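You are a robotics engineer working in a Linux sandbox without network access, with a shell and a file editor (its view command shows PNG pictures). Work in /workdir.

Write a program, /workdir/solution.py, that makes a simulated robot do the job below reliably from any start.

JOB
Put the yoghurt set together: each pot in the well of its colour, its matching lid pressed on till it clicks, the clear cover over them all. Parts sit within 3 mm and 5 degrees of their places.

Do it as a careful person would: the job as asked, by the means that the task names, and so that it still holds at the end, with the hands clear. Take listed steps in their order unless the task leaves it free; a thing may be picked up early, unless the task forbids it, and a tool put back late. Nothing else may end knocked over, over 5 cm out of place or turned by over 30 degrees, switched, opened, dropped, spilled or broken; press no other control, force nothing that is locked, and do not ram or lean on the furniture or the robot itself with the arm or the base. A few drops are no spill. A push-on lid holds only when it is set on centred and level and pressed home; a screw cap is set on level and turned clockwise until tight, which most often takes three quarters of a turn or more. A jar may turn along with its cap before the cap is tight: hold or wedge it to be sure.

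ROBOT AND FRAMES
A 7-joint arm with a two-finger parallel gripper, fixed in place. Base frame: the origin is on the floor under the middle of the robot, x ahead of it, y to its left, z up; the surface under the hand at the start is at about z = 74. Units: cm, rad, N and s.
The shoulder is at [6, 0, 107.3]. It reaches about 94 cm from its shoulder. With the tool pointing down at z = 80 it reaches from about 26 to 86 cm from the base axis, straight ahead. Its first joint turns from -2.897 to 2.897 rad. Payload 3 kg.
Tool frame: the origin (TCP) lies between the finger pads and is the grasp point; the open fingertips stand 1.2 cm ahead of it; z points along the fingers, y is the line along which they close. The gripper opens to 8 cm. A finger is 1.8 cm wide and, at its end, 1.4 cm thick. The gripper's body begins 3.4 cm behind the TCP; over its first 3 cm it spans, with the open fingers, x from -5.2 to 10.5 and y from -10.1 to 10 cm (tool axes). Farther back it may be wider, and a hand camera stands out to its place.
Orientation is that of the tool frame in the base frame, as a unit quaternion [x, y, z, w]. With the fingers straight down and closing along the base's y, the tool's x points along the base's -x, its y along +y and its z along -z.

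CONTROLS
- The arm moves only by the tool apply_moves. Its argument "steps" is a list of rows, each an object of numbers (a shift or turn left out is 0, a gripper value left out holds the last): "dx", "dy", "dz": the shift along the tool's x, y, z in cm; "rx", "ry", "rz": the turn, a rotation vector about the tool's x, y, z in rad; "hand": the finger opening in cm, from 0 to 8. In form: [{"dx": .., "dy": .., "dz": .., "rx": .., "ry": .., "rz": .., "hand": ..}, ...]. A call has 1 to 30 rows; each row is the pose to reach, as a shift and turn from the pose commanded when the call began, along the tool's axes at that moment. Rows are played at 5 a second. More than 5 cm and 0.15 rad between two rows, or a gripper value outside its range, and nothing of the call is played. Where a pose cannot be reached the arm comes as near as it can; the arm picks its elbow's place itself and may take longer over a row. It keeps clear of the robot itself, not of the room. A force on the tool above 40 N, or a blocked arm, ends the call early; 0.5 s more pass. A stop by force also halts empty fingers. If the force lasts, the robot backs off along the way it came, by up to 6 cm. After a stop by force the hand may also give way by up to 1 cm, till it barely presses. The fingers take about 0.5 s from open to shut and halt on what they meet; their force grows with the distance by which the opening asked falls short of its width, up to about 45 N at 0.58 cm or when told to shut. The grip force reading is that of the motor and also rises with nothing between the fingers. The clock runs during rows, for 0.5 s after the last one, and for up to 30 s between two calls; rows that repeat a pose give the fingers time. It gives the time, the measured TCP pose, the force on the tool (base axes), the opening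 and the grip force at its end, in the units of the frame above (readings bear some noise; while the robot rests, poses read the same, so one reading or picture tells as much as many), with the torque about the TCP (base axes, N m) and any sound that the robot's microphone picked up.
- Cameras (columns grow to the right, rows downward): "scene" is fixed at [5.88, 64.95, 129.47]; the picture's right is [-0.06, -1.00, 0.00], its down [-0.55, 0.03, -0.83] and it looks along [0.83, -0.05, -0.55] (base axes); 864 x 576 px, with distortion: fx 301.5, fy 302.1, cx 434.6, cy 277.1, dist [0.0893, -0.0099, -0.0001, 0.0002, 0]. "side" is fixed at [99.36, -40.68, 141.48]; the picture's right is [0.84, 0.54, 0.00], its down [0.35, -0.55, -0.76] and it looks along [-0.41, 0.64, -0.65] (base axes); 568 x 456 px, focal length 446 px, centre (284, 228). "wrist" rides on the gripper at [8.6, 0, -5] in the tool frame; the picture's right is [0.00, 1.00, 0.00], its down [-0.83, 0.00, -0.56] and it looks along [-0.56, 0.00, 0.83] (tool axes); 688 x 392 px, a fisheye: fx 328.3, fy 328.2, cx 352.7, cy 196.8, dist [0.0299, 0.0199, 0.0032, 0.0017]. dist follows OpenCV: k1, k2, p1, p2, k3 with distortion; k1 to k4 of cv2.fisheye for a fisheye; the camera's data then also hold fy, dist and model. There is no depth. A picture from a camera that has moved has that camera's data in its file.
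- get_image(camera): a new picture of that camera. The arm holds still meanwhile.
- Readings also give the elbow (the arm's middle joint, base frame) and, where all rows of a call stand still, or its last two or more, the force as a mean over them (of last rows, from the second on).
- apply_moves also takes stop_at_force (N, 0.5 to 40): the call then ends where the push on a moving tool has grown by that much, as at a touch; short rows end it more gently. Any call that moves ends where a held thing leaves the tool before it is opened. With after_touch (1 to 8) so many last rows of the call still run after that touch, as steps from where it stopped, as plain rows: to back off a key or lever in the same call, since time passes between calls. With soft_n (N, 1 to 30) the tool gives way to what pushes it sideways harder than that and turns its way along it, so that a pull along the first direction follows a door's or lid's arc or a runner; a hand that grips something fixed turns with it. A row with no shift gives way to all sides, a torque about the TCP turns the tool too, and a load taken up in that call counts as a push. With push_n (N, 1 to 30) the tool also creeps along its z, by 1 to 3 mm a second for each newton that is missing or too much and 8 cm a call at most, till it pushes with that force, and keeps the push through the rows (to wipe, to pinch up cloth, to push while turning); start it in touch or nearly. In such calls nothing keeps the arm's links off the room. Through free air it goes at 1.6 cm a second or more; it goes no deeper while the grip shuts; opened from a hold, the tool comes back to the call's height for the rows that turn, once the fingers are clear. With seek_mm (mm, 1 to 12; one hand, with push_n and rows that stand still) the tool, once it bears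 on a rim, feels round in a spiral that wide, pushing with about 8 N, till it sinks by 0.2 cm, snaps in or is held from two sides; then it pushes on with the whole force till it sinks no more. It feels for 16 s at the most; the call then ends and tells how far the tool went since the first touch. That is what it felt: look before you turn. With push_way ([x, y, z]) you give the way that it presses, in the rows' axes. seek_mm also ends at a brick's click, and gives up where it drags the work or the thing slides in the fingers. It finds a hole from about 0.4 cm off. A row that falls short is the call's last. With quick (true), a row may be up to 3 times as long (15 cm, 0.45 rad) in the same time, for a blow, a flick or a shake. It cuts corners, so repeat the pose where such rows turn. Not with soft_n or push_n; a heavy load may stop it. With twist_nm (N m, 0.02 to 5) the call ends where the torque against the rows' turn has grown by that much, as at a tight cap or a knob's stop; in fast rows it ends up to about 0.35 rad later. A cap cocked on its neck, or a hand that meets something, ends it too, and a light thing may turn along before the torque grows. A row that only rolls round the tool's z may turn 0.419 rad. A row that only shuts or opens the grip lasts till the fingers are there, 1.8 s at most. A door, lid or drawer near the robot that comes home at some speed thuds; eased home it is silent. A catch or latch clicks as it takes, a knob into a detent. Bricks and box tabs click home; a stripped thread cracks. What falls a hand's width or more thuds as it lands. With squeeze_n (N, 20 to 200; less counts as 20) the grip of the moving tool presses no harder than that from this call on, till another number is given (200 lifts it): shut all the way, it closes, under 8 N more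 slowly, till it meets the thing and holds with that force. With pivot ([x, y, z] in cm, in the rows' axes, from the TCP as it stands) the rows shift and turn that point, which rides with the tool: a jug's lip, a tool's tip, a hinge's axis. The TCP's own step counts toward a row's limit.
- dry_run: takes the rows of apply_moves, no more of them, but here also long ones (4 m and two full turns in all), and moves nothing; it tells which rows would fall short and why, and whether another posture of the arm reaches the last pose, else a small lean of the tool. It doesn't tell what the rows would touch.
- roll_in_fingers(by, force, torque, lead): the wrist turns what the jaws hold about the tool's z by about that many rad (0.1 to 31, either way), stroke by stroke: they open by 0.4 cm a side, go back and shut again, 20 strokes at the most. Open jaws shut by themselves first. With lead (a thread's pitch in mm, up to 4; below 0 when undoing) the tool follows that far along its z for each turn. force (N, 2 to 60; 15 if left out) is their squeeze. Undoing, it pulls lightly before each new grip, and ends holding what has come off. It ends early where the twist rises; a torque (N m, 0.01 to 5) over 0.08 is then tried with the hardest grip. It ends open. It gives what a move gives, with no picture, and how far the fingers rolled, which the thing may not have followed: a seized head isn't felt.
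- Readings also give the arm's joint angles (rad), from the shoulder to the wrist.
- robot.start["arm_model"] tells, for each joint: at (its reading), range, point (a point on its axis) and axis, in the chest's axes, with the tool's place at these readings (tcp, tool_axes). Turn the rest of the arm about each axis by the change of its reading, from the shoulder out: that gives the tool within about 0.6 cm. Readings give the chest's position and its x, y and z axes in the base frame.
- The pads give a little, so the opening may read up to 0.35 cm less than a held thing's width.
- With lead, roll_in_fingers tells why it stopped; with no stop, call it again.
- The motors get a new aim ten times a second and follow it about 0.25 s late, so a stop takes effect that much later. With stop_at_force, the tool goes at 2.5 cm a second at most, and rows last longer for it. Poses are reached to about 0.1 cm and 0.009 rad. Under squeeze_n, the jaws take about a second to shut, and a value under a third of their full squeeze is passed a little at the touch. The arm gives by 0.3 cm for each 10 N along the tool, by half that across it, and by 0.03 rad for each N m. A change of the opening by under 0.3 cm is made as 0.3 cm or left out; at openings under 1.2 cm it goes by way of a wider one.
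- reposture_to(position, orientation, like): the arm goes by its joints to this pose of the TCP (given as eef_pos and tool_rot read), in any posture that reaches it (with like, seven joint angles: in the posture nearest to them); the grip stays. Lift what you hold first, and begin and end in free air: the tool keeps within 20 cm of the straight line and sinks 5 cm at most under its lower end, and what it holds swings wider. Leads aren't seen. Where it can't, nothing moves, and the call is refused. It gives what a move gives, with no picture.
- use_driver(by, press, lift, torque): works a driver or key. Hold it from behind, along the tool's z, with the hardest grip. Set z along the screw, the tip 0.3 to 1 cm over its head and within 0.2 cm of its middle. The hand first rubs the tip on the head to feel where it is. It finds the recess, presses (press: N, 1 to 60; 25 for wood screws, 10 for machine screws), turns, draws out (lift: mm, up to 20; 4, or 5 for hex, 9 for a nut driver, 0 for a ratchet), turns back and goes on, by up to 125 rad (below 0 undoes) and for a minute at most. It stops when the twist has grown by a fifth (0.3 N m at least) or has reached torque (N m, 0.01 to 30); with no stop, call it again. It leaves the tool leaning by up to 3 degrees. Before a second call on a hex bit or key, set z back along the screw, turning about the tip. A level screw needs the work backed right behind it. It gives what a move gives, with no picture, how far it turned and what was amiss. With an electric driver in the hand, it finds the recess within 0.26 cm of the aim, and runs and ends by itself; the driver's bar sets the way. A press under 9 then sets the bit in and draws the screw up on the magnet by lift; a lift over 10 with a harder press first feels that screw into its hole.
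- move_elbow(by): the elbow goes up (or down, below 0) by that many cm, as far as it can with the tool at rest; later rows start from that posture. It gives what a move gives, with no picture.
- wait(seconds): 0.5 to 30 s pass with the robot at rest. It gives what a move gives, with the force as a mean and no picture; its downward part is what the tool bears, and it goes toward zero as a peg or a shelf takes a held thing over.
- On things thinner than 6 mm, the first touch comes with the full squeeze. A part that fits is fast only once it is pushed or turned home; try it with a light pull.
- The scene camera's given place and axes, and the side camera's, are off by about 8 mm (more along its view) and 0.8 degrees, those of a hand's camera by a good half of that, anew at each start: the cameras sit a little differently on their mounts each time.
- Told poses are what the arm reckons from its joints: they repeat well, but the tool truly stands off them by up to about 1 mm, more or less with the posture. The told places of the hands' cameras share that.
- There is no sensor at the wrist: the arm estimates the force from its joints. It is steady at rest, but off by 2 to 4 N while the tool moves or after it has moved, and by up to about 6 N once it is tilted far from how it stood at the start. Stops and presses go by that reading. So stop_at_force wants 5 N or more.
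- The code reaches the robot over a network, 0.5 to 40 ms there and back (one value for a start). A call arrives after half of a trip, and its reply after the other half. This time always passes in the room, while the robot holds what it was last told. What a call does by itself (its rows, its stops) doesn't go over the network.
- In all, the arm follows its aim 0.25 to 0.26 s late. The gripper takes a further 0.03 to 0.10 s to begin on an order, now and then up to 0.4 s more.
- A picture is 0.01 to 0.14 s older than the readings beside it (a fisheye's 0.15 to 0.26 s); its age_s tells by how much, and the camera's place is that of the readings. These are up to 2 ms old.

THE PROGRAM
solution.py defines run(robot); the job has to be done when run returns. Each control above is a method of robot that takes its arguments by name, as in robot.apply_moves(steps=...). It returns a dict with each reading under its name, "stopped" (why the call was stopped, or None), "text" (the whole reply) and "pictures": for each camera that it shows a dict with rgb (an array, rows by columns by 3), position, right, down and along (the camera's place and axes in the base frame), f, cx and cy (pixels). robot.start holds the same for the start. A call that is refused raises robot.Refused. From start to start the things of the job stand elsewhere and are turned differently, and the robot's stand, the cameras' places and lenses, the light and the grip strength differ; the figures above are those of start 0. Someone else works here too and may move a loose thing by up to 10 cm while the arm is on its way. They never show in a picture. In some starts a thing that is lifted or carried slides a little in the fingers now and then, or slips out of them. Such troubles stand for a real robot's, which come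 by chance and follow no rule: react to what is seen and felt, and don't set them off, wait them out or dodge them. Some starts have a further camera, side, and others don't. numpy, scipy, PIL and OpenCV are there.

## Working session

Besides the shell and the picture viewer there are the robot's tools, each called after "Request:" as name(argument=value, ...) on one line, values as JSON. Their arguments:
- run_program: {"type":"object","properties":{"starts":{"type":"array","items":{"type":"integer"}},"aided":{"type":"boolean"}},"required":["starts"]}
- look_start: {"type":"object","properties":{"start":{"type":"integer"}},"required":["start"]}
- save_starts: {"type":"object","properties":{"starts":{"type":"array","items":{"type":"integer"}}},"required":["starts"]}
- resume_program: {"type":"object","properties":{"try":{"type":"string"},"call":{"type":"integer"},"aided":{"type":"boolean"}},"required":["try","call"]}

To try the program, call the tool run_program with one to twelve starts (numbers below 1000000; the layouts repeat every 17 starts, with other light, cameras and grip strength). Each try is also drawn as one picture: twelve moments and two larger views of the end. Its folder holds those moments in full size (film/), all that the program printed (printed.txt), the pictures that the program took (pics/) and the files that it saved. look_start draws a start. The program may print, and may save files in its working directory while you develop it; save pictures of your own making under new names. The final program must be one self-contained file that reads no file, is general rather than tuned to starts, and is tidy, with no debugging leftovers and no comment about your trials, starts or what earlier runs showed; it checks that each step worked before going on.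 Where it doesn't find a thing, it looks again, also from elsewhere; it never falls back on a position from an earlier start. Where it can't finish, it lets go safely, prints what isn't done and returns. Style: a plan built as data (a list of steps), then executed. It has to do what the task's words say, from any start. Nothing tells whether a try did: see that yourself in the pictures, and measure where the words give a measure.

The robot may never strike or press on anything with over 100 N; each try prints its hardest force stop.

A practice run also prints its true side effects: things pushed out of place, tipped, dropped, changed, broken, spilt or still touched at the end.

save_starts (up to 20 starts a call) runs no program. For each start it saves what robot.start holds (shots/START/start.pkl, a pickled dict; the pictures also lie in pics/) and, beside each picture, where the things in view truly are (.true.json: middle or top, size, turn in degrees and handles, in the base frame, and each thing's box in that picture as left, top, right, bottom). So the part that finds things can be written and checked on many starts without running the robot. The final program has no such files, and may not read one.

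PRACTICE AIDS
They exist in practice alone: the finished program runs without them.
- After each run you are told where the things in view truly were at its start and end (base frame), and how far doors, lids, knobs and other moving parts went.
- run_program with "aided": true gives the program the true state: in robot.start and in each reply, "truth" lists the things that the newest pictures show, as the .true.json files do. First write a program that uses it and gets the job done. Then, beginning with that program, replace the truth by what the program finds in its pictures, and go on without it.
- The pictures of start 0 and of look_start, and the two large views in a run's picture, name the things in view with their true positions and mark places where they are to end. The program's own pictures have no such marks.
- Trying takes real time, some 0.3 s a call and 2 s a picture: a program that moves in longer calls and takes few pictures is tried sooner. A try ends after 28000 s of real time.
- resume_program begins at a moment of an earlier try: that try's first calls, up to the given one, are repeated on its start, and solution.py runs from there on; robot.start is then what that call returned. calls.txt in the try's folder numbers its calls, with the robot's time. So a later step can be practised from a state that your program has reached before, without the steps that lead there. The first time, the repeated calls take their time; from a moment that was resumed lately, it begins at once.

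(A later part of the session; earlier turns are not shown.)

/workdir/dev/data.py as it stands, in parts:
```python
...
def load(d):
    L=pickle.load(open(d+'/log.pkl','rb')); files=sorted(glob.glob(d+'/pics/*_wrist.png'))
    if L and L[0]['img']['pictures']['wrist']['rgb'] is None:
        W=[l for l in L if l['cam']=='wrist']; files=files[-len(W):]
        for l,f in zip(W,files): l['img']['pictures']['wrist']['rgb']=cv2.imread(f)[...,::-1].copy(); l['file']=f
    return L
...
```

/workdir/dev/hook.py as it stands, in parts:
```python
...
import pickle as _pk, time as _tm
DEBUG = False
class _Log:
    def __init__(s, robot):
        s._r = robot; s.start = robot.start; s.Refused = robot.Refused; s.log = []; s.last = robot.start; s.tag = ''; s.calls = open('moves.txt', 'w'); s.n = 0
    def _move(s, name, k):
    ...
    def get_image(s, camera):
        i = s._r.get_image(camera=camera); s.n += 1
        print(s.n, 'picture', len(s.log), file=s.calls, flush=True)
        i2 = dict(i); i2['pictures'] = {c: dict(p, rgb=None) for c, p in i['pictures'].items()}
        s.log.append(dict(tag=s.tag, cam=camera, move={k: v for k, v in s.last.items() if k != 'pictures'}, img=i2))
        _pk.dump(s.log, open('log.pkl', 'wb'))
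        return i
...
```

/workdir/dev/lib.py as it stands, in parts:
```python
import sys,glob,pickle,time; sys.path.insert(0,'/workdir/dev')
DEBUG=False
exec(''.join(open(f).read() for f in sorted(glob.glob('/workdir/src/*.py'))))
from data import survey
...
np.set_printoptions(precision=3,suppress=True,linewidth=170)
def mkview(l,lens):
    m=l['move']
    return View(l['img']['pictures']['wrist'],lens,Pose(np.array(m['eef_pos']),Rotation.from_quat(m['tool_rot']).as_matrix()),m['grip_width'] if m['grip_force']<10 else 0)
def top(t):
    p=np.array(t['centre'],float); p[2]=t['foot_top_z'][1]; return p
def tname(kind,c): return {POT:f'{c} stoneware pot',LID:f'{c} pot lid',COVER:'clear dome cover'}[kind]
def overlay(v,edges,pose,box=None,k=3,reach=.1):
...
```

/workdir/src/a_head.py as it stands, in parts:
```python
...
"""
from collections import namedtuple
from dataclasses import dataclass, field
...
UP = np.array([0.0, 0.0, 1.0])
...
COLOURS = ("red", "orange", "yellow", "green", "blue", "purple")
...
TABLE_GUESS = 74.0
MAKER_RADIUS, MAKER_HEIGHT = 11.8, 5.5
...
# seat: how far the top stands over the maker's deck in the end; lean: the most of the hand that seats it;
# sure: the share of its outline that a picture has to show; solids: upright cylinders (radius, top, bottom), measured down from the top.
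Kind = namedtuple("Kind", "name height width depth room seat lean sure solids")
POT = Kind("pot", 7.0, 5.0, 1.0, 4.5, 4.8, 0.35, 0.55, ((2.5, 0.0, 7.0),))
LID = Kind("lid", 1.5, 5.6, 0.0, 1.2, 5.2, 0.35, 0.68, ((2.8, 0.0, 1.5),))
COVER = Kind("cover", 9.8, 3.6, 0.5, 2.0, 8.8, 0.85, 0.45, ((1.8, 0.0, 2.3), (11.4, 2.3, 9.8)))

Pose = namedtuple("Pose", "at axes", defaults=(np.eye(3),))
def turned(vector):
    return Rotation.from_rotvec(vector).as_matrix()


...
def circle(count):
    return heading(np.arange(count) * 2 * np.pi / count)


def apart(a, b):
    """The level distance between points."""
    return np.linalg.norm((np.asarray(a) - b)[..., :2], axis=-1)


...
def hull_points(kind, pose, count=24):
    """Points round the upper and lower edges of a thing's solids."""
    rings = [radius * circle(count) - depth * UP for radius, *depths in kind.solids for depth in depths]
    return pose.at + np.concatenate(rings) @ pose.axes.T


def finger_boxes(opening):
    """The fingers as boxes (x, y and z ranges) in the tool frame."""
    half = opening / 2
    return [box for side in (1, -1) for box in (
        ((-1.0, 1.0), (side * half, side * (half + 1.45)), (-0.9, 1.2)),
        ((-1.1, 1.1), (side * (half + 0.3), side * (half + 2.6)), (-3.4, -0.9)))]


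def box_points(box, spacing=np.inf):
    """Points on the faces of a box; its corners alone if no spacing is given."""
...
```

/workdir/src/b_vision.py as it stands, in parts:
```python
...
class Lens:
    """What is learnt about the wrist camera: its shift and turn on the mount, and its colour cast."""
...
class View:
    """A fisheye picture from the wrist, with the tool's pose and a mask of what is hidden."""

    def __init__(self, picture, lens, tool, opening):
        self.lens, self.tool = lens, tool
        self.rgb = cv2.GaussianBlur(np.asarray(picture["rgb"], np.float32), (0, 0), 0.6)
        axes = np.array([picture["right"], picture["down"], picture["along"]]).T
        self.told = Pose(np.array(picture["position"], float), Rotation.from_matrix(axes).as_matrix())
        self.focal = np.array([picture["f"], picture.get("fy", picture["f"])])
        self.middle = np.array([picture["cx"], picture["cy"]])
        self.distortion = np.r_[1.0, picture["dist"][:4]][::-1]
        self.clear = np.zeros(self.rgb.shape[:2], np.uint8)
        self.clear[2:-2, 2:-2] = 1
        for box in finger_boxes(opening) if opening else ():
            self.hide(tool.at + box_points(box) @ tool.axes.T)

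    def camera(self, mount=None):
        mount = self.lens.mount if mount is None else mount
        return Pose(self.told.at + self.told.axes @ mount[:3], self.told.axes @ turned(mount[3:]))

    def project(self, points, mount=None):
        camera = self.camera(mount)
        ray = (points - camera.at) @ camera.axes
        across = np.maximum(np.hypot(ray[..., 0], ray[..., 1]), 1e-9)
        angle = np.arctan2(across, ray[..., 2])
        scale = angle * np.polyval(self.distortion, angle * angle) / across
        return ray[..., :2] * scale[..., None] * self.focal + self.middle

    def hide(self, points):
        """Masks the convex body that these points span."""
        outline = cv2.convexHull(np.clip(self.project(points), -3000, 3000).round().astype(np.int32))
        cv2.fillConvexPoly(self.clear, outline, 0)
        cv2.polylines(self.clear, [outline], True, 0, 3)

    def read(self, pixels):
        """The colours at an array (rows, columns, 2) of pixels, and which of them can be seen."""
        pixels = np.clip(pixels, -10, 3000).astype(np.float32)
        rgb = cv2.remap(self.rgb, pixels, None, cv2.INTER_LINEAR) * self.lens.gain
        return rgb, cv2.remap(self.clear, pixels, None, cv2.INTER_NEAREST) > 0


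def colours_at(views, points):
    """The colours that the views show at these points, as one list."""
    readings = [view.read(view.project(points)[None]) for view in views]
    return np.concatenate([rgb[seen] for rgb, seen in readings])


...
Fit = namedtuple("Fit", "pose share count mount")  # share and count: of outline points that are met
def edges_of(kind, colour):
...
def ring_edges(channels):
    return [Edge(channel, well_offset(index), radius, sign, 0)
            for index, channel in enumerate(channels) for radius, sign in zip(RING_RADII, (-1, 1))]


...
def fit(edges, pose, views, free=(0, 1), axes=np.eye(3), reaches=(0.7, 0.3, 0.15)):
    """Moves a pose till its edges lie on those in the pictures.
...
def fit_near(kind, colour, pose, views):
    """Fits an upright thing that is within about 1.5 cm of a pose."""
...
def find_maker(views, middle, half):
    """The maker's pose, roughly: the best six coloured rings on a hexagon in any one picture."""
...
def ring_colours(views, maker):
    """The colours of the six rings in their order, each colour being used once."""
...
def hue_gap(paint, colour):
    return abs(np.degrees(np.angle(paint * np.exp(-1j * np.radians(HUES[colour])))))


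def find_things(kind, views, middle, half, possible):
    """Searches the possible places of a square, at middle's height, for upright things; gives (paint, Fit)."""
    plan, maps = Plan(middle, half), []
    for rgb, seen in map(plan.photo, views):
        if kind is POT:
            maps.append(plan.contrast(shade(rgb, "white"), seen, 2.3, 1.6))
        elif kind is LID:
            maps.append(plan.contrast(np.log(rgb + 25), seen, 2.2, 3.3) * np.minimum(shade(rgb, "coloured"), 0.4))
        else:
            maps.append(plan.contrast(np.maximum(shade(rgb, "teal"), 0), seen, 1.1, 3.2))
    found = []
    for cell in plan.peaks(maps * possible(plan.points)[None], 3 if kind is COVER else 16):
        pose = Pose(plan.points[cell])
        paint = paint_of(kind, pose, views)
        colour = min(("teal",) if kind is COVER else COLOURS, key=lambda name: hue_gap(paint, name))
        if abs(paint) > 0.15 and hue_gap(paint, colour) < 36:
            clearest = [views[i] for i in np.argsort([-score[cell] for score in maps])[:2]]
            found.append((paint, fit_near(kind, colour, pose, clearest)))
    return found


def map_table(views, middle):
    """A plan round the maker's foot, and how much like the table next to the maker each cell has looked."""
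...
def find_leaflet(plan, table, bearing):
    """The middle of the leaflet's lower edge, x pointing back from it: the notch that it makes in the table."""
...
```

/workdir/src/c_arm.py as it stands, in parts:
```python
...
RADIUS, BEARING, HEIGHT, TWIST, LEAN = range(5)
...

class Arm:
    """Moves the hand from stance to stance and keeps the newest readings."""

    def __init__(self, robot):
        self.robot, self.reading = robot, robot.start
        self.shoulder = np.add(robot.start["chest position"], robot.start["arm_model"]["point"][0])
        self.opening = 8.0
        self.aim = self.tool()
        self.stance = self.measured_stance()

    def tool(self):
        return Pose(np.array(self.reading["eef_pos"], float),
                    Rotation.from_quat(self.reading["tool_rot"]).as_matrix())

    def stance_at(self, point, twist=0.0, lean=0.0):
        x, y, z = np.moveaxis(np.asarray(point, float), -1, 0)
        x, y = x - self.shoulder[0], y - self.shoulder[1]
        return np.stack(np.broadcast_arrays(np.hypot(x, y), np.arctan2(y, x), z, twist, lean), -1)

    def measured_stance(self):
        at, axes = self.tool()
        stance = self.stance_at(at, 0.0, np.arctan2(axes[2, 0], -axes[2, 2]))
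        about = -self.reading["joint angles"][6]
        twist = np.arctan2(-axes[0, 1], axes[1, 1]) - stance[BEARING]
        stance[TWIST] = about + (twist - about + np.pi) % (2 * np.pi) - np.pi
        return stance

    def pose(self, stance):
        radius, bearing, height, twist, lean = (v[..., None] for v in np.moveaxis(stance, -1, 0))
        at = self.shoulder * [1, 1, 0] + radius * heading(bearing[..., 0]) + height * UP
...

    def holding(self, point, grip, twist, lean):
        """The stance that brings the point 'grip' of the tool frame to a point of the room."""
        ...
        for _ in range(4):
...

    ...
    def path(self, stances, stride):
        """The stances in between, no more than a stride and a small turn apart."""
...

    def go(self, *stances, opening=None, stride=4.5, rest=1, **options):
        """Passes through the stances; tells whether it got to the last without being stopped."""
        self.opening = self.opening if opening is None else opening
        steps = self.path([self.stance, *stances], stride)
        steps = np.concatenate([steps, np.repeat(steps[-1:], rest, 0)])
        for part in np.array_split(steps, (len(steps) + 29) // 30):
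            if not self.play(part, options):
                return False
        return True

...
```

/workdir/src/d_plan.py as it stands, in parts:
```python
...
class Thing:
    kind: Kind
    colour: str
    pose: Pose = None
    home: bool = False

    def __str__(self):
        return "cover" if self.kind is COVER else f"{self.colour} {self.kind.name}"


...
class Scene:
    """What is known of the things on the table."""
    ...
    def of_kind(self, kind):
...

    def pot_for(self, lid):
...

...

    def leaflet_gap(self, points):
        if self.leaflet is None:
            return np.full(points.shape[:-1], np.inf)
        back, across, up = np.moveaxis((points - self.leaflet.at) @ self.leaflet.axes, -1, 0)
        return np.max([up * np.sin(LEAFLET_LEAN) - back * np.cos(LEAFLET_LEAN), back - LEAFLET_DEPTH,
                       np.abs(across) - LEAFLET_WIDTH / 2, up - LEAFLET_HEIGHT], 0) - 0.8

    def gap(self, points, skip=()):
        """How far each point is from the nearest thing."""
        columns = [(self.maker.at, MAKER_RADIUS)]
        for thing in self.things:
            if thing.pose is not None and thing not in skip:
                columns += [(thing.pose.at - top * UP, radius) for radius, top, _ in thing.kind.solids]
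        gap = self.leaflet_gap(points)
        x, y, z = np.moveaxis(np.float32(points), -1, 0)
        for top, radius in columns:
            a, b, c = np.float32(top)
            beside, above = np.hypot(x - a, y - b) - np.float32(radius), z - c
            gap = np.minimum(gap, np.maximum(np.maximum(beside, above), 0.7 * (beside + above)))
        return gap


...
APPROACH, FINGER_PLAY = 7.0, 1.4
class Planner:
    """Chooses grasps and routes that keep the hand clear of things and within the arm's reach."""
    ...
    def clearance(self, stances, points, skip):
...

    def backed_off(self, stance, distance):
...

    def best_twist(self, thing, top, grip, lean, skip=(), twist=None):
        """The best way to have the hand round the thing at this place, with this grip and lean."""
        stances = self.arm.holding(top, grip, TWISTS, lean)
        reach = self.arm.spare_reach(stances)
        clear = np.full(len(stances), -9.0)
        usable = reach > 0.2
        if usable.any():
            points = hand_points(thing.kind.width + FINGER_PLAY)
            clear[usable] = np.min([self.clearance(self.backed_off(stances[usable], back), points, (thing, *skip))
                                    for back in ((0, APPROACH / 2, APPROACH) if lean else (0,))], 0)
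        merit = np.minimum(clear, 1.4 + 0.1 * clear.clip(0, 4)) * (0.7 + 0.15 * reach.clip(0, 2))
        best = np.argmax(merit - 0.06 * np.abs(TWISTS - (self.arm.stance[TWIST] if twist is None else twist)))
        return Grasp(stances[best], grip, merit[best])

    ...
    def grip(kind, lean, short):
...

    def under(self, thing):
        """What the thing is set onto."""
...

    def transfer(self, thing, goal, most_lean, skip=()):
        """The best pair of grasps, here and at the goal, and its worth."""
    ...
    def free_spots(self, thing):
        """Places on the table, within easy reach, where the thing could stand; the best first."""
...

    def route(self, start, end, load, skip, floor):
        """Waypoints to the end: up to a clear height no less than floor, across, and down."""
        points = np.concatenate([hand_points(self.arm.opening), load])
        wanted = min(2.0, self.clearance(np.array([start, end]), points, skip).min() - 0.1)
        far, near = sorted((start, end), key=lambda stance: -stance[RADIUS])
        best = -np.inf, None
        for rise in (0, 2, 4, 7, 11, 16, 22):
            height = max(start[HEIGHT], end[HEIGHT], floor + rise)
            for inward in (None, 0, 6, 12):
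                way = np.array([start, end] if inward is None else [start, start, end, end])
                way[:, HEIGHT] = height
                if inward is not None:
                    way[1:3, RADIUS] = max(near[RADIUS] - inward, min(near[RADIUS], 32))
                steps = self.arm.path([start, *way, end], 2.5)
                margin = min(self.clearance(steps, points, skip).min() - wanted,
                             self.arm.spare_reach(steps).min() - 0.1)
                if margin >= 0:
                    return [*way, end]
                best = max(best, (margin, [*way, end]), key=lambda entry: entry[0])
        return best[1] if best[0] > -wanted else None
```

View /workdir/start0/pics/000_scene.png

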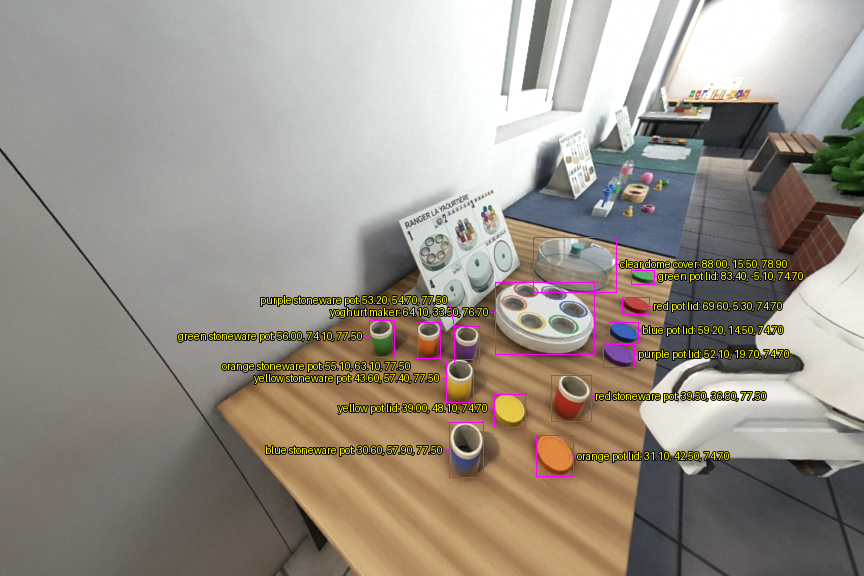

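```bash
cd /workdir; ls runs/011_start37 runs/011_start37/pics; cat runs/011_start37/moves.txt | cut -c1-250; python3 -c "
import pickle
T=pickle.load(open('dev/truth.pkl','rb'))
for k,v in T[0].items(): print(k,v)
"; cat dev/exp1.py
```

```text
runs/011_start37:
calls.txt
film
film.png
log.pkl
moves.txt
pics
printed.txt
solution.py

runs/011_start37/pics:
000_scene.json
000_scene.png
000_side.json
000_side.png
000_wrist.json
000_wrist.png
003_wrist.json
003_wrist.png
005_wrist.json
005_wrist.png
007_wrist.json
007_wrist.png
010_wrist.json
010_wrist.png
012_wrist.json
012_wrist.png
015_wrist.json
015_wrist.png
017_wrist.json
017_wrist.png
019_wrist.json
019_wrist.png
022_wrist.json
022_wrist.png
024_wrist.json
024_wrist.png
027_wrist.json
027_wrist.png
029_wrist.json
029_wrist.png
1 apply 24  t 5.4 [8.1, 29.89, 111.98] F [-1.1, -1.5, -1.4] g 8.01 0.0 q [0.96, -0.93, 0.42, 2.66, 0.34, 1.38, -0.35]   
2 picture 0
3 apply 7  t 7.3 [24.64, 23.44, 111.98] F [-1.2, -0.6, 0.6] g 8.01 0.1 q [0.6, -0.87, 0.24, 2.67, 0.19, 1.33, -0.19]   
4 picture 1
5 apply 7  t 9.3 [34.66, 8.9, 112.04] F [-1.5, -1.0, 1.4] g 8.01 0.1 q [0.25, -0.84, 0.04, 2.67, 0.04, 1.31, -0.03]   
6 picture 2
7 apply 7  t 11.2 [34.6, -8.84, 111.97] F [-1.5, 0.9, 1.3] g 8.01 0.0 q [-0.11, -0.85, -0.15, 2.67, -0.12, 1.32, 0.12]   
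8 picture 3
9 apply 9  t 14.2 [54.92, -27.17, 109.98] F [-1.6, -0.7, -0.4] g 8.01 0.0 q [-0.16, -0.09, -0.34, 2.15, -0.04, 0.87, 0.03]   
10 picture 4
11 apply 8  t 16.4 [61.92, -3.14, 110.0] F [-1.8, -0.8, 0.8] g 8.01 0.0 q [0.06, -0.09, -0.11, 2.15, -0.02, 0.87, 0.02]   
12 picture 5
13 apply 8  t 18.5 [57.7, 21.51, 109.98] F [-1.3, -0.8, 1.2] g 8.01 0.0 q [0.27, -0.08, 0.12, 2.15, 0.01, 0.88, -0.01]   
14 picture 6
15 apply 7  t 20.4 [45.28, 39.96, 110.0] F [-0.7, 1.6, 0.4] g 8.01 0.0 q [0.47, -0.09, 0.32, 2.15, 0.04, 0.88, -0.03]   
16 picture 7
17 apply 22  t 25.4 [51.0, 8.82, 94.55] F [-2.7, -0.5, 0.4] g 8.01 0.2 q [0.08, -0.07, 0.12, 2.51, 0.01, 0.7, 1.4]   
18 picture 8
19 apply 13  t 28.5 [51.0, 8.83, 94.56] F [-1.9, 0.0, -0.1] g 8.01 0.0 q [0.13, -0.07, 0.06, 2.51, 0.01, 0.7, -0.01]   
20 picture 9
21 apply 14  t 31.9 [50.99, 8.8, 94.58] F [-1.9, -0.9, 1.0] g 8.01 0.0 q [0.19, -0.07, 0.0, 2.51, 0.0, 0.7, -1.51]   
22 picture 10
23 apply 15  t 35.6 [47.51, 8.16, 95.25] F [-0.2, 0.6, 1.8] g 8.01 0.2 q [-0.72, -0.22, 0.65, 2.84, -1.14, -0.29, -2.17]   
24 picture 11
yoghurt maker {'name': 'yoghurt maker', 'centre': [64.1, 33.5, 76.7], 'size': [23.6, 23.6, 5.5], 'yaw': 139.0, 'tilt': 0, 'foot_top_z': [74.0, 79.5]}
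red stoneware pot {'name': 'red stoneware pot', 'centre': [39.5, 36.8, 77.5], 'size': [5.0, 5.0, 7.0], 'yaw': -168.0, 'tilt': 0, 'foot_top_z': [74.0, 81.0]}
orange stoneware pot {'name': 'orange stoneware pot', 'centre': [55.1, 63.1, 77.5], 'size': [5.0, 5.0, 7.0], 'yaw': 166.0, 'tilt': 0, 'foot_top_z': [74.0, 81.0]}
yellow stoneware pot {'name': 'yellow stoneware pot', 'centre': [43.6, 57.4, 77.5], 'size': [5.0, 5.0, 7.0], 'yaw': 57.0, 'tilt': 0, 'foot_top_z': [74.0, 81.0]}
green stoneware pot {'name': 'green stoneware pot', 'centre': [56.0, 74.1, 77.5], 'size': [5.0, 5.0, 7.0], 'yaw': 102.0, 'tilt': 0, 'foot_top_z': [74.0, 81.0]}
blue stoneware pot {'name': 'blue stoneware pot', 'centre': [30.6, 57.9, 77.5], 'size': [5.0, 5.0, 7.0], 'yaw': 120.0, 'tilt': 0, 'foot_top_z': [74.0, 81.0]}
purple stoneware pot {'name': 'purple stoneware pot', 'centre': [53.2, 54.7, 77.5], 'size': [5.0, 5.0, 7.0], 'yaw': 45.0, 'tilt': 0, 'foot_top_z': [74.0, 81.0]}
clear dome cover {'name': 'clear dome cover', 'centre': [88.0, 15.5, 78.9], 'size': [22.7, 22.7, 9.8], 'yaw': -46.0, 'tilt': 0, 'foot_top_z': [74.0, 83.8]}
red pot lid {'name': 'red pot lid', 'centre': [69.6, 5.3, 74.7], 'size': [5.6, 5.6, 1.5], 'yaw': 111.0, 'tilt': 0, 'foot_top_z': [74.0, 75.5]}
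orange pot lid {'name': 'orange pot lid', 'centre': [31.1, 42.5, 74.7], 'size': [5.6, 5.6, 1.5], 'yaw': 145.0, 'tilt': 0, 'foot_top_z': [74.0, 75.5]}
yellow pot lid {'name': 'yellow pot lid', 'centre': [39.0, 48.1, 74.7], 'size': [5.6, 5.6, 1.5], 'yaw': -31.0, 'tilt': 0, 'foot_top_z': [74.0, 75.5]}
green pot lid {'name': 'green pot lid', 'centre': [83.4, -5.1, 74.7], 'size': [5.6, 5.6, 1.5], 'yaw': 114.0, 'tilt': 0, 'foot_top_z': [74.0, 75.5]}
blue pot lid {'name': 'blue pot lid', 'centre': [59.2, 14.5, 74.7], 'size': [5.6, 5.6, 1.5], 'yaw': -137.0, 'tilt': 0, 'foot_top_z': [74.0, 75.5]}
purple pot lid {'name': 'purple pot lid', 'centre': [52.1, 19.7, 74.7], 'size': [5.6, 5.6, 1.5], 'yaw': 58.0, 'tilt': 0, 'foot_top_z': [74.0, 75.5]}
leaflet {'name': 'leaflet', 'centre': [82.9, 51.8, 87.3], 'size': [42.0, 19.3, 26.5], 'yaw': -41.0, 'tilt': 0, 'foot_top_z': [74.0, 100.5]}
import numpy as np, pickle, time
from scipy.spatial.transform import Rotation as Rot
DOWN=np.diag([-1.,1,-1])
def orient(yaw,pitch=0.):
    return Rot.from_euler('z',yaw).as_matrix()@DOWN@Rot.from_euler('y',pitch).as_matrix()
def run(robot):
    st=robot.start
    log=[]
    cur={'p':np.array(st['eef_pos']),'R':Rot.from_quat(st['tool_rot']).as_matrix()}
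    def params(p,R):
        az=np.arctan2(p[1],p[0]-6)
        yaw=np.arctan2(-R[0,1],R[1,1])
        return np.array([np.hypot(p[0]-6,p[1]),az,p[2],yaw-az,0.])
    c=params(cur['p'],cur['R']); cur['c']=c
    def pose(c):
        return np.array([6+c[0]*np.cos(c[1]),c[0]*np.sin(c[1]),c[2]]),orient(c[1]+c[3],c[4])
    def go(c,hand=8,cams=('wrist',)):
        c=np.array(c,float); c0=cur['c']
        n=1
        while True:
            ps=[pose(c0+(c-c0)*i/n) for i in range(n+1)]
            if all(np.linalg.norm(a[0]-b[0])<4.5 and Rot.from_matrix(a[1].T@b[1]).magnitude()<0.14 for a,b in zip(ps,ps[1:])): break
            n+=1
        ps=ps[1:]
        while ps:
            ch,ps=ps[:30],ps[30:]
            rows=[]
            for p,R in ch:
                d=cur['R'].T@(p-cur['p']); r=Rot.from_matrix(cur['R'].T@R).as_rotvec()
                rows.append(dict(dx=d[0],dy=d[1],dz=d[2],rx=r[0],ry=r[1],rz=r[2],hand=hand))
            t=time.time()
            o=robot.apply_moves(steps=rows)
            cur['p'],cur['R']=ch[-1]
            print('move',np.round(c,2),'err',np.round(np.array(o['eef_pos'])-cur['p'],2),np.round(Rot.from_matrix(cur['R'].T@Rot.from_quat(o['tool_rot']).as_matrix()).as_rotvec(),4),o['joint angles'],o['stopped'],list(o.get('pictures',{})),'%.1f'%(time.time()-t),o['clock'],o['force'])
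        if len(log)==0: print(o['text'],list(o))
        cur['c']=c
        for cam in cams:
            t=time.time()
            i=robot.get_image(camera=cam)
            if len(log)==0: print(i['text'],list(i),time.time()-t)
            log.append(dict(cam=cam,c=c,move={k:v for k,v in o.items() if k!='pictures'},img=i))
    T={t['name']:t for t in st['truth']} if isinstance(st['truth'],list) else None
    print(type(st['truth']), [k for k in T])
    for az in (-0.45,0.05,0.55,1.05,1.5):
        go([42,az,112,0,0])
    m=np.array(T['yoghurt maker']['centre'])
    def at(x,y,z,yaw,pitch=0,**k):
        go([np.hypot(x-6,y),np.arctan2(y,x-6),z,yaw,pitch],**k)
    azm=np.arctan2(m[1],m[0]-6)
    for yaw,back,z,pitch in ((0,6,98,0),(0,2,92,0),(1.2,2,92,0),(-1.2,2,92,0),(0,-3,92,-0.4),(0,5,92,0.2)):
        u=np.array([np.cos(azm+yaw),np.sin(azm+yaw)])
        at(*(m[:2]-back*u),z,yaw,pitch)
    pickle.dump(log,open('log.pkl','wb'))
```

```bash
cd /workdir; python3 - <<'E'
import re
p='src/c_arm.py'; s=open(p).read()
a=s.index('class Arm:'); b=s.index('    def stance_at')
s=s[:a]+'''class Arm:
    """Moves the hand from stance to stance and keeps the newest readings."""

    def __init__(self, robot):
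        self.robot, self.reading = robot, robot.start
        self.shoulder = np.add(robot.start["chest position"], robot.start["arm_model"]["point"][0])
        self.opening, self.heard = 8.0, ""

    def tool(self):
        return Pose(np.array(self.reading["eef_pos"], float),
                    Rotation.from_quat(self.reading["tool_rot"]).as_matrix())

    def width(self):
        return self.reading["grip_width"]

'''+s[b:]
s=s.replace('def measured_stance(self):','def stance(self):')
a=s.index('    def go(self')
s=s[:a]+'''    def go(self, *stances, stride=4.5, **options):
        """Passes through the stances; tells whether it got to the last without being stopped."""
        steps = self.path([self.stance(), *stances], stride)
        steps = np.concatenate([steps, steps[-1:]])
        for part in np.array_split(steps, (len(steps) + 26) // 27):
            tool, poses = self.tool(), self.pose(part)
            rows = np.c_[(poses.at - tool.at) @ tool.axes, Rotation.from_matrix(tool.axes.T @ poses.axes).as_rotvec()]
            lead = int(max(np.linalg.norm(rows[0, :3]) / 4.9, np.linalg.norm(rows[0, 3:]) / 0.148))
            self.play([*np.linspace(0, rows[0], lead + 2)[1:], *rows[1:]], **options)
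            if self.reading["stopped"] or np.linalg.norm(self.tool().at - poses.at[-1]) > 1.2:
                return False
        return True

    def set_fingers(self, opening):
        self.opening = opening
        self.play(np.zeros((3, 6)))

    def play(self, rows, **options):
        steps = [dict(zip(("dx", "dy", "dz", "rx", "ry", "rz", "hand"), map(float, (*row, self.opening))))
                 for row in rows]
        self.reading = self.robot.apply_moves(steps=steps, **options)
        self.heard += str(self.reading.get("heard") or "")
'''
open(p,'w').write(s)

p='src/d_plan.py'; s=open(p).read()
s=s.replace("self.arm.stance[TWIST] if twist is None else twist","self.arm.stance()[TWIST] if twist is None else twist")
s=s.replace('''    pose: Pose = None
    home: bool = False
''','''    pose: Pose = None  # None while it is in the hand or lost
    last: np.ndarray = None  # where it was when it was taken or lost
    home: bool = False
''')
s=s.replace('''    def leaflet_gap(self''','''    def unblocked(self, view, target=None):
        """The view with whatever stands before a point masked; with no point, all that stands on the maker."""
        view, eye = view.copy(), view.camera().at
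        bodies = [(thing.pose.at, np.maximum(hull_points(thing.kind, thing.pose),
                                             [-np.inf, -np.inf, self.maker.at[2] if thing.home else -np.inf]))
                  for thing in self.things if thing.pose is not None and thing.kind is not COVER]
        if target is not None and target[2] < self.maker.at[2] + 3:
            bodies.append((self.maker.at, self.maker.at + MAKER_RADIUS * circle(24)))
        for middle, points in bodies:
            if target is None or apart(middle, eye) < apart(target, eye) - 1.5:
                view.hide(points)
        return view

    def leaflet_gap(self''')
open(p,'w').write(s)

p='src/b_vision.py'; s=open(p).read()
s=s.replace('''        for box in finger_boxes(opening) if opening else ():
            self.hide(tool.at + box_points(box) @ tool.axes.T)
''','''
    def copy(self):
        view = copy.copy(self)
        view.clear = self.clear.copy()
        return view
''')
s=s.replace('''    def __init__(self, picture, lens, tool, opening):
        self.lens, self.tool = lens, tool''','''    def __init__(self, picture, lens, tool):
        self.lens, self.tool = lens, tool''')
s=s.replace('''    def read(self, pixels):''','''    def hide_fingers(self, opening):
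        for box in finger_boxes(opening):
            self.hide(self.tool.at + box_points(box) @ self.tool.axes.T)

    def shows(self, points):
        """The share of these points that can be seen."""
        return self.read(self.project(points)[None])[1].mean()

    def read(self, pixels):''')
s=s.replace("angle = np.arctan2(across, ray[..., 2])","angle = np.minimum(np.arctan2(across, ray[..., 2]), 1.45)")
s=s.replace("maps * possible(plan.points)[None]","np.array(maps) * possible(plan.points)")
open(p,'w').write(s)

p='src/a_head.py'; s=open(p).read()
s=s.replace('from collections import namedtuple','import copy\nfrom collections import namedtuple')
s=s.replace('''# sure: the share of its outline that a picture has to show; solids: upright cylinders (radius, top, bottom), measured down from the top.
Kind = namedtuple("Kind", "name height width depth room seat lean sure solids")
POT = Kind("pot", 7.0, 5.0, 1.0, 4.5, 4.8, 0.35, 0.55, ((2.5, 0.0, 7.0),))
LID = Kind("lid", 1.5, 5.6, 0.0, 1.2, 5.2, 0.35, 0.68, ((2.8, 0.0, 1.5),))
COVER = Kind("cover", 9.8, 3.6, 0.5, 2.0, 8.8, 0.85, 0.45, ((1.8, 0.0, 2.3), (11.4, 2.3, 9.8)))
''','''# hover: its height over the seat while it is lined up; sure: the share of its outline that has to be met;
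# solids: upright cylinders (radius, top, bottom), measured down from the top.
Kind = namedtuple("Kind", "name height width depth room seat lean hover sure solids")
POT = Kind("pot", 7.0, 5.0, 1.0, 4.5, 4.8, 0.35, 8.8, 0.55, ((2.5, 0.0, 7.0),))
LID = Kind("lid", 1.5, 5.6, 0.0, 1.2, 5.2, 0.35, 5.6, 0.66, ((2.8, 0.0, 1.5),))
COVER = Kind("cover", 9.8, 3.6, 0.5, 2.0, 8.8, 0.85, 8.0, 0.42, ((1.8, 0.0, 2.3), (11.4, 2.3, 9.8)))
''')
open(p,'w').write(s)

p='dev/lib.py'; s=open(p).read()
a=s.index('def mkview'); b=s.index('def top(')
s=s[:a]+'''def mkview(l,lens):
    m=l['move']
    v=View(l['img']['pictures']['wrist'],lens,Pose(np.array(m['eef_pos']),Rotation.from_quat(m['tool_rot']).as_matrix()))
    if m['grip_force']<10: v.hide_fingers(m['grip_width'])
    return v
'''+s[b:]
open(p,'w').write(s)
E
cat > src/e_job.py <<'E'


# ---------------------------------------------------------------- seeing

class Trouble(Exception):
    """A step went wrong; a fresh look and a new attempt may mend it."""


TOUCH = 8.0  # the force that ends a guarded move
OVERVIEW = [np.array([30, bearing, 112, 0, 0]) for bearing in (1.5, 0.9, 0.3, -0.3)]


class Job:
    """The skills that the steps of the plan are made of."""

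    def __init__(self, robot):
        self.robot, self.arm, self.lens = robot, Arm(robot), Lens()
        self.scene = Scene([Thing(kind, colour) for kind in (POT, LID) for colour in COLOURS]
                           + [Thing(COVER, "teal")])
        self.planner = Planner(self.arm, self.scene)
        self.held = self.grip = None  # the thing in the hand, and its pose in the tool frame

    def look(self):
        """A picture, with the hand's contents masked; a held thing is measured in it first."""
        view = View(self.robot.get_image(camera="wrist")["pictures"]["wrist"], self.lens, self.arm.tool())
        if self.held:
            self.measure_held(view)
            if self.held.kind is not COVER:
                view.hide(hull_points(self.held.kind, self.held_pose()))
        view.hide_fingers(self.arm.width())
        return view

    def tour(self, stances, floor):
        """Pictures from these stances, going from one to the next no lower than floor."""
        views = []
        for stance in stances:
            self.travel(stance, floor)
            views.append(self.look())
        return views

    def outer_ring(self):
        bearing = self.arm.stance_at(self.scene.maker.at)[BEARING]
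        return [np.array([56, bearing + turn, 110, 0, -0.2]) for turn in (-0.7, -0.25, 0.2, 0.6)]

    def lookouts(self, point):
        """Stances from which the surroundings of a point can be seen."""
        radius, bearing = self.arm.stance_at(point)[[RADIUS, BEARING]]
        return [np.array([np.clip(radius - back, 30, 62), bearing + side / radius, 105, 0, 0])
                for back, side in ((14, -9), (8, 9))]

    def survey(self):
        """Finds the maker, calibrates the camera on it, and finds everything else."""
        scene, arm = self.scene, self.arm
        scene.maker = scene.leaflet = None
        views = self.tour(OVERVIEW, 112)
        middle = np.array([45, 25, TABLE_GUESS + MAKER_HEIGHT])
        maker = find_maker(views, middle, 60)
        if maker is None:
            views += self.tour([np.array([52, b, 110, 0, -0.2]) for b in np.arange(-0.6, 1.6, 0.5)], 110)
            maker = find_maker(views, middle, 70)
        if maker is None:
            raise Trouble("the maker is not in sight")
        scene.maker = maker
        views += self.tour(self.outer_ring(), 110)
        close = [arm.holding(maker.at, np.array([aside, 0, 15.0]), twist, lean)
                 for aside, twist, lean in ((-6, np.pi, 0.5), (0, 1.5, 0), (0, 0, 0), (0, -1.4, 0))]
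        near = self.tour(close[-1:], 106) + self.tour(close[-2::-1], 0)
        self.calibrate(views + near)
        foot = scene.maker.at - MAKER_HEIGHT * UP
        scene.table = foot[2]
        scene.leaflet = find_leaflet(*map_table(views, foot), arm.stance_at(foot)[BEARING])
        self.find(scene.things, views, foot, 70)
        found = [hull_points(thing.kind, thing.pose) for thing in scene.things if thing.pose is not None]
        scene.ground = ConvexHull(np.concatenate([*found, foot + MAKER_RADIUS * circle(24)])[:, :2]).equations
        self.search([thing for thing in scene.things if thing.pose is None])

    def calibrate(self, views):
        scene, lens = self.scene, self.lens
        deck = np.median(colours_at(views, scene.maker.at + 1.5 * circle(8)), 0)
        lens.gain = np.float32(lens.gain * deck.mean() / deck)
        scene.wells = ring_colours(views, scene.maker)
        result = fit(ring_edges(scene.wells), scene.maker, views, (0, 1, 2, 5, *range(6, 12)),
                     reaches=(1.0, 0.6, 0.3, 0.15))
        note("calibration", result.share, result.pose.at, result.mount)
        if result.share < 0.5:
            raise Trouble("the maker's rings don't fit the pictures")
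        scene.maker, lens.mount = result.pose, result.mount

    def find(self, things, views, middle, half):
        """Looks for things that stand upright on a square of the table, and gives them their poses."""
        scene = self.scene
        for kind in (COVER, POT, LID):
            wanted = [thing for thing in things if thing.kind is kind]
            if not wanted:
                continue

            def possible(tops):
                return ((scene.gap(tops - kind.height * UP) > kind.solids[-1][0] - 2.0)
                        & (self.arm.stance_at(tops)[..., RADIUS] < 104))

            found = []
            for paint, result in sorted(find_things(kind, views, [*middle[:2], scene.table + kind.height], half,
                                                    possible), key=lambda entry: -entry[1].share):
                if result.share > kind.sure and all(apart(result.pose.at, other.pose.at) > 3 for _, other in found):
                    found.append((paint, result))
            costs = np.array([[min(hue_gap(paint, thing.colour), 45) / 45 - result.share for paint, result in found]
                              for thing in wanted])
            for row, column in zip(*linear_sum_assignment(costs)):
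                paint, result = found[column]
                if hue_gap(paint, wanted[row].colour) < 40:
                    wanted[row].pose = result.pose
                    note("found", wanted[row], result.pose.at, result.share, hue_gap(paint, wanted[row].colour))

    def search(self, things):
        """Looks for lost things: round where each was last, then all over the table."""
        for thing in things:
            if thing.pose is None and thing.last is not None:
                self.find([thing], self.tour(self.lookouts(thing.last), 0), thing.last, 22)
        lost = [thing for thing in things if thing.pose is None]
        if lost:
            self.find(lost, self.tour([*OVERVIEW, *self.outer_ring()], 0), self.scene.maker.at, 70)

    def refresh(self, view, target):
        """Checks the target and the other loose things in view; tells whether all have stayed in their places."""
        moved = []
        for thing in self.scene.things:
            if thing.pose is None or thing.home:
                continue
            clear = self.scene.unblocked(view, thing.pose.at)
            if thing is not target and (apart(thing.pose.at, view.tool.at) > 26
                                        or clear.shows(hull_points(thing.kind, thing.pose)) < 0.8):
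                continue
            result = fit_near(thing.kind, thing.colour, thing.pose, [clear])
            note("check", thing, thing is target, result.share, result.count, result.pose.at - thing.pose.at)
            if result.share < thing.kind.sure - 0.1:
                thing.last, thing.pose = thing.pose.at, None
                moved.append(thing)
            elif apart(result.pose.at, thing.pose.at) > 0.7:
                thing.pose = result.pose
                moved.append(thing)
            elif thing is target:
                thing.pose = result.pose
        self.search(moved)
        return not moved

    def follow_maker(self, view):
        """Measures the maker's place anew; what is seated goes along with it."""
        scene = self.scene
        result = fit(ring_edges(scene.wells), scene.maker, [scene.unblocked(view)], (0, 1, 5),
                     reaches=(0.5, 0.25, 0.12))
        note("maker", result.share, result.count, result.pose.at - scene.maker.at)
        if result.share < 0.5 or result.count < 40:
            raise Trouble("the maker is not where it was")
        scene.maker = result.pose

    def measure_held(self, view):
        """Fits the held thing's pose in the hand."""
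        kind, tool, expected = self.held.kind, view.tool, self.held_pose()
        edges, best = edges_of(kind, self.held.colour), Fit(expected, 0.0, 0, None)
        for slide, tilt in ((0, 0), (0.8, 0), (0, 0.15), (0, -0.15), (0.8, 0.15), (0.8, -0.15), (0, 0.35), (0, -0.35)):
            swing = turned(tilt * tool.axes[:, 1])
            start = Pose(tool.at + swing @ (expected.at - tool.at) - slide * UP, swing @ expected.axes)
            trial = fit(edges, start, [view], (0, 1, 2, 3, 4), reaches=(0.5, 0.25, 0.12, 0.08))
            best = max(best, trial, key=lambda result: result.share)
            if best.share > kind.sure + 0.1:
                break
        tilt = np.linalg.norm(best.pose.axes[:, 2] - expected.axes[:, 2])
        note("held", self.held, best.share, best.count, (best.pose.at - expected.at) @ tool.axes, tilt)
        if best.share < kind.sure - 0.1:
            raise Trouble(f"the {self.held} doesn't show in the hand")
        if tilt < (0.015 if kind is COVER else 0.03):
            best = fit(edges, Pose(best.pose.at, expected.axes), [view], (0, 1, 2), reaches=(0.12, 0.08))
        self.grip = Pose((best.pose.at - tool.at) @ tool.axes, tool.axes.T @ best.pose.axes)
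        note("grip", self.grip.at)

    def held_pose(self):
        tool = self.arm.tool()
        return Pose(tool.at + tool.axes @ self.grip.at, tool.axes @ self.grip.axes)

    # ------------------------------------------------------------ handling

    def move(self, *stances, **options):
        """Moves the arm; tells whether it got there. Losing the held thing on the way is a trouble."""
        arrived = self.arm.go(*stances, **options)
        if self.held and abs(self.arm.width() - self.held.kind.width) > 0.8:
            thing, self.held = self.held, None
            thing.last = self.arm.tool().at
            self.arm.set_fingers(8.0)
            raise Trouble(f"the {thing} slipped out of the fingers")
        return arrived

    def travel(self, stance, floor=0.0):
        """Goes to a stance along a clear way, high enough to pass over whatever may have been moved."""
        load = hull_points(self.held.kind, self.grip) if self.held else np.zeros((0, 3))
        floor = max(floor, self.scene.table + (8.5 + self.held.kind.height if self.held else 13))
        way = self.planner.route(self.arm.stance(), stance, load, floor)
        if way is None:
            raise Trouble("there is no clear way")
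        if not self.move(*way):
            raise Trouble(f"the arm was held up on its way ({self.arm.reading['stopped']})")

    def pick(self, thing, grasp):
        arm, kind = self.arm, thing.kind
        arm.opening = kind.width + FINGER_PLAY
        hover = self.planner.backed_off(grasp.stance, APPROACH)
        self.travel(hover)
        if not self.refresh(self.look(), thing):
            raise Trouble("something has been moved")
        stance = arm.holding(thing.pose.at, grasp.grip, *grasp.stance[[TWIST, LEAN]])
        if self.move(self.planner.backed_off(stance, APPROACH - 2), stance, stride=0.5, stop_at_force=TOUCH):
            arm.set_fingers(0.0)
            if abs(arm.width() - kind.width) < 0.5:
                tool = arm.tool()
                self.held, self.grip = thing, Pose((thing.pose.at - tool.at) @ tool.axes, tool.axes.T)
                thing.last, thing.pose, thing.home = thing.pose.at, None, False
                return
            arm.set_fingers(kind.width + FINGER_PLAY)
        self.move(hover)
        raise Trouble(f"the fingers missed the {thing}")

    def upright_lean(self):
        """The hand's lean at which the held thing is upright."""
        axis = self.grip.axes[:, 2]
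        return np.arctan2(axis[0], -axis[2])

    def line_up(self, goal, hover, sight):
        """Brings the held thing over a goal, which sight(view) measures anew; gives the stance that sets it there."""
        thing = self.held
        for _ in range(4):
            grasp = self.planner.best_twist(thing, goal, self.grip.at, self.upright_lean(), self.planner.under(thing))
            if grasp.merit < -0.2:
                raise Trouble(f"there is no room to set the {thing} down")
            self.travel(raised(grasp.stance, hover))
            goal = sight(self.look())
            stance = self.arm.holding(goal, self.grip.at, grasp.stance[TWIST], self.upright_lean())
            (before, _), (after, _) = self.arm.pose(grasp.stance), self.arm.pose(stance)
            if np.linalg.norm(after - before) < 0.8 and abs(stance[LEAN] - grasp.stance[LEAN]) < 0.06:
                return stance
        raise Trouble(f"the {thing} doesn't stay in line")

    def lower(self, stance, hover):
        """Lowers the held thing till it touches, and lifts it again if that is too early."""
        if self.move(raised(stance, hover - 0.8), raised(stance, 1.4), stride=0.5, stop_at_force=TOUCH):
            self.move(raised(stance, -0.5), stride=0.15, stop_at_force=TOUCH)
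        short = self.arm.stance()[HEIGHT] - stance[HEIGHT]
        note("touch", short, self.arm.tool().at - self.arm.pose(stance).at, self.arm.reading["force"], self.arm.heard)
        if short > 0.45:
            self.move(raised(stance, hover))
            raise Trouble(f"the {self.held} touched {short:.1f} cm too early")

    def press(self):
        """Presses down, harder each time, till a click is heard."""
        for force in (18, 26, 33):
            if "snap" not in self.arm.heard:
                self.move(raised(self.arm.stance(), -1.3), stride=0.12, stop_at_force=force)
                note("press", force, self.arm.tool().at, self.arm.reading["force"], self.arm.heard)
        return "snap" in self.arm.heard

    def let_go(self):
        """Opens the fingers and draws back; gives a picture from there."""
        thing = self.held
        thing.pose, self.held = Pose(self.held_pose().at), None
        self.arm.set_fingers(thing.kind.width + FINGER_PLAY)
        self.move(self.planner.backed_off(self.arm.stance(), APPROACH))
        return self.look()

    def set_on_table(self, spot):
        thing = self.held
        self.lower(self.line_up(spot, 4.0, lambda view: spot), 4.0)
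        thing.last = spot
        view = self.let_go()
        thing.pose = Pose(np.array([*thing.pose.at[:2], spot[2]]))
        self.refresh(view, thing)

    def take(self, thing):
        """Gets the thing into the hand in a grip that can seat it; one that is awkward to reach is fetched first."""
        planner = self.planner
        self.search([thing])
        if thing.pose is None:
            raise Trouble(f"the {thing} is not in sight")
        grasp, _, worth = planner.transfer(thing, self.scene.seat(thing), thing.kind.lean, planner.under(thing))
        note("take", thing, worth, grasp and grasp.stance)
        if worth < 0.4:
            ways = [(planner.transfer(thing, spot, 1.0), spot) for spot in planner.free_spots(thing)]
            (fetch, _, fetch_worth), spot = max(ways, key=lambda way: way[0][2], default=((None, None, worth), None))
            note("fetch", fetch_worth, spot, fetch and fetch.stance)
            if fetch and (grasp is None or fetch.merit > grasp.merit + 0.3):
                self.pick(thing, fetch)
                self.set_on_table(spot)
                return self.take(thing)
        if grasp is None:
            raise Trouble(f"the hand can't get at the {thing}")
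        self.pick(thing, grasp)

    # ------------------------------------------------------------ the steps

    def seat(self, thing):
        """Takes a thing to its place in the set, and checks that it sits there."""
        scene, kind = self.scene, thing.kind

        def sight(view):
            if kind is LID:
                return self.measure_seated(scene.pot_for(thing), view) + (LID.seat - POT.seat) * UP
            self.follow_maker(view)
            return scene.seat(thing)

        if self.held is not thing:
            self.take(thing)
        stance = self.line_up(scene.seat(thing), kind.hover, sight)
        self.arm.heard = ""
        self.lower(stance, kind.hover)
        if kind is LID and not self.press():
            self.move(raised(stance, kind.hover))
            raise Trouble(f"the {thing} doesn't click")
        view = self.let_go()
        self.measure_seated(thing, view)
        thing.home = True

    def measure_seated(self, thing, view):
        """Where the top of a thing in the maker is; it is a trouble if that isn't its place."""
        seat = self.scene.seat(thing)
        edges = edges_of(thing.kind, thing.colour)[:3 if thing.kind is POT else None]
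        result = fit(edges, Pose(seat), [self.scene.unblocked(view, seat)], reaches=(0.5, 0.25, 0.12, 0.08))
        note("seated", thing, result.share, result.count, result.pose.at - seat)
        if result.share < thing.kind.sure - 0.1 or apart(result.pose.at, seat) > 0.35:
            thing.last, thing.pose, thing.home = seat, None, False
            raise Trouble(f"the {thing} doesn't sit in its place")
        thing.pose = result.pose
        return result.pose.at

    def free_hand(self):
        """Sets what is in the hand back on the table."""
        if self.held:
            self.set_on_table(self.held.last)

    def withdraw(self):
        stance = self.arm.stance()
        self.travel(np.array([np.clip(stance[RADIUS] - 15, 35, 50), stance[BEARING], 108, stance[TWIST], 0]))


# ---------------------------------------------------------------- the plan

Step = namedtuple("Step", "title action things needs")
ATTEMPTS = 6


def build_plan(job):
    """Pots, lids, cover; the nearer things of each kind first, which clears the way to the farther."""
    def distance(thing):
        return np.inf if thing.pose is None else job.arm.stance_at(thing.pose.at)[RADIUS]

    scene = job.scene
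    pots, lids, covers = (sorted(scene.of_kind(kind), key=distance) for kind in (POT, LID, COVER))
    return ([Step(f"set the {pot} in its well", job.seat, [pot], []) for pot in pots]
            + [Step(f"press the {lid} on", job.seat, [lid], [scene.pot_for(lid)]) for lid in lids]
            + [Step("put the cover on", job.seat, covers, pots + lids)])


def execute(job, step):
    """Carries a step out, beginning anew after a trouble; tells whether it worked."""
    for _ in range(ATTEMPTS):
        if not all(thing.home for thing in step.needs):
            break
        try:
            step.action(*step.things)
            return True
        except (Trouble, job.robot.Refused) as trouble:
            print(f"{step.title}: {trouble}")
    return False


def run(robot):
    job = Job(robot)
    if not execute(job, Step("look over the table", job.survey, [], [])):
        print("Not done: nothing was put together, as the set wasn't found.")
        return
    plan = build_plan(job)
    for step in plan:
        if not execute(job, step):
            execute(job, Step("free the hand", job.free_hand, [], []))
    execute(job, Step("take the hand away", job.withdraw, [], []))
    undone = [step.title for step in plan if not all(thing.home for thing in step.things)]
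    print("Not done: " + "; ".join(undone) if undone else "The set is together.")
E
python3 - <<'E'
p='/workdir/src/c_arm.py'; s=open(p).read()
s=s.replace('''class Arm:''','''def raised(stance, by):
    return stance + by * np.eye(5)[HEIGHT]


class Arm:''')
open(p,'w').write(s)
p='/workdir/src/d_plan.py'; s=open(p).read()
s=s.replace("columns = [(self.maker.at, MAKER_RADIUS)]","columns = [] if self.maker is None else [(self.maker.at, MAKER_RADIUS)]")
s=s.replace("def route(self, start, end, load, skip, floor):","def route(self, start, end, load, floor):")
s=s.replace("self.clearance(np.array([start, end]), points, skip)","self.clearance(np.array([start, end]), points, ())").replace("self.clearance(steps, points, skip)","self.clearance(steps, points, ())")
open(p,'w').write(s)
p='/workdir/dev/hook.py'; s=open(p).read()
s=s.replace("DEBUG = False\n",'''_F = open('moves.txt', 'w')
def note(*a):
    print('    #', *[('%.2f' % x if isinstance(x, float) else np.round(x, 2).tolist() if isinstance(x, np.ndarray) else x) for x in a], file=_F, flush=True)
''').replace("s.calls = open('moves.txt', 'w')","s.calls = _F")
open(p,'w').write(s)
p='/workdir/dev/lib.py'; s=open(p).read()
s=s.replace("DEBUG=False\n","def note(*a): pass\n")
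open(p,'w').write(s)
E
cat > dev/build.sh <<'E'
#!/bin/bash
# dev build: sources + hook ; "final": sources without note() lines
cd /workdir
if [ "$1" = final ]; then cat src/*.py | grep -v '^\s*note(' > solution.py; else cat src/*.py dev/hook.py > solution.py; fi
python3 -m py_compile solution.py && wc -l solution.py
E
chmod +x dev/build.sh; dev/build.sh; python3 -m pyflakes solution.py 2>&1 | head
```

```text
1106 solution.py
python3.13: No module named pyflakes
```

Request:
run_program(starts=[8], aided=true)

```text
start 8: the program ran to its end; ended at 357 s after 175 calls; force stops 0; side effects: none; picture: runs/012_start8/film.png
truly, at the start (base frame, cm): yoghurt maker middle [55.5, 33.6, 76.7], turned -31.0 degrees; red stoneware pot middle [41.4, 22.5, 77.5], turned 157.0 degrees; orange stoneware pot middle [45.9, 55.5, 77.5], turned 138.0 degrees; yellow stoneware pot middle [21.8, 40.6, 77.5], turned -85.0 degrees; green stoneware pot middle [23.3, 61.2, 77.5], turned 76.0 degrees; blue stoneware pot middle [37.0, 72.6, 77.5], turned -135.0 degrees; purple stoneware pot middle [39.7, 60.6, 77.5], turned -27.0 degrees; clear dome cover middle [86.9, 20.5, 78.9], turned -32.0 degrees; red pot lid middle [59.1, 9.1, 74.7], turned 179.0 degrees; orange pot lid middle [14.1, 46.0, 74.7], turned -56.0 degrees; yellow pot lid middle [38.9, 49.6, 74.7], turned -31.0 degrees; green pot lid middle [75.2, 2.0, 74.7], turned -156.0 degrees; blue pot lid middle [70.6, 9.9, 74.7], turned -33.0 degrees; purple pot lid middle [36.6, 37.3, 74.7], turned 80.0 degrees; leaflet middle [72.0, 60.4, 87.3], turned -31.0 degrees
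truly, at the end (base frame, cm): yoghurt maker middle [55.5, 33.6, 76.7], turned -31.0 degrees; red stoneware pot middle [49.2, 30.1, 80.8], turned 162.0 degrees; orange stoneware pot middle [55.3, 26.5, 80.8], turned 136.0 degrees; yellow stoneware pot middle [61.6, 29.9, 80.8], turned -125.0 degrees; green stoneware pot middle [61.8, 37.1, 80.8], turned 35.0 degrees; blue stoneware pot middle [55.7, 40.9, 80.8], turned -163.0 degrees; purple stoneware pot middle [49.3, 37.5, 80.8], turned -42.0 degrees; clear dome cover middle [55.5, 33.7, 83.4], turned 17.0 degrees; red pot lid middle [49.2, 30.1, 84.0], turned -154.0 degrees; orange pot lid middle [55.3, 26.5, 84.0], turned -107.0 degrees; yellow pot lid middle [61.6, 29.9, 84.0], turned -59.0 degrees; green pot lid middle [61.8, 37.1, 84.0], turned -124.0 degrees; blue pot lid middle [55.7, 40.9, 84.0], turned 79.0 degrees; purple pot lid middle [49.3, 37.5, 84.0], turned 116.0 degrees
The set is together.
real 510 s, cpu 16 s, calls 175, pictures 51
```

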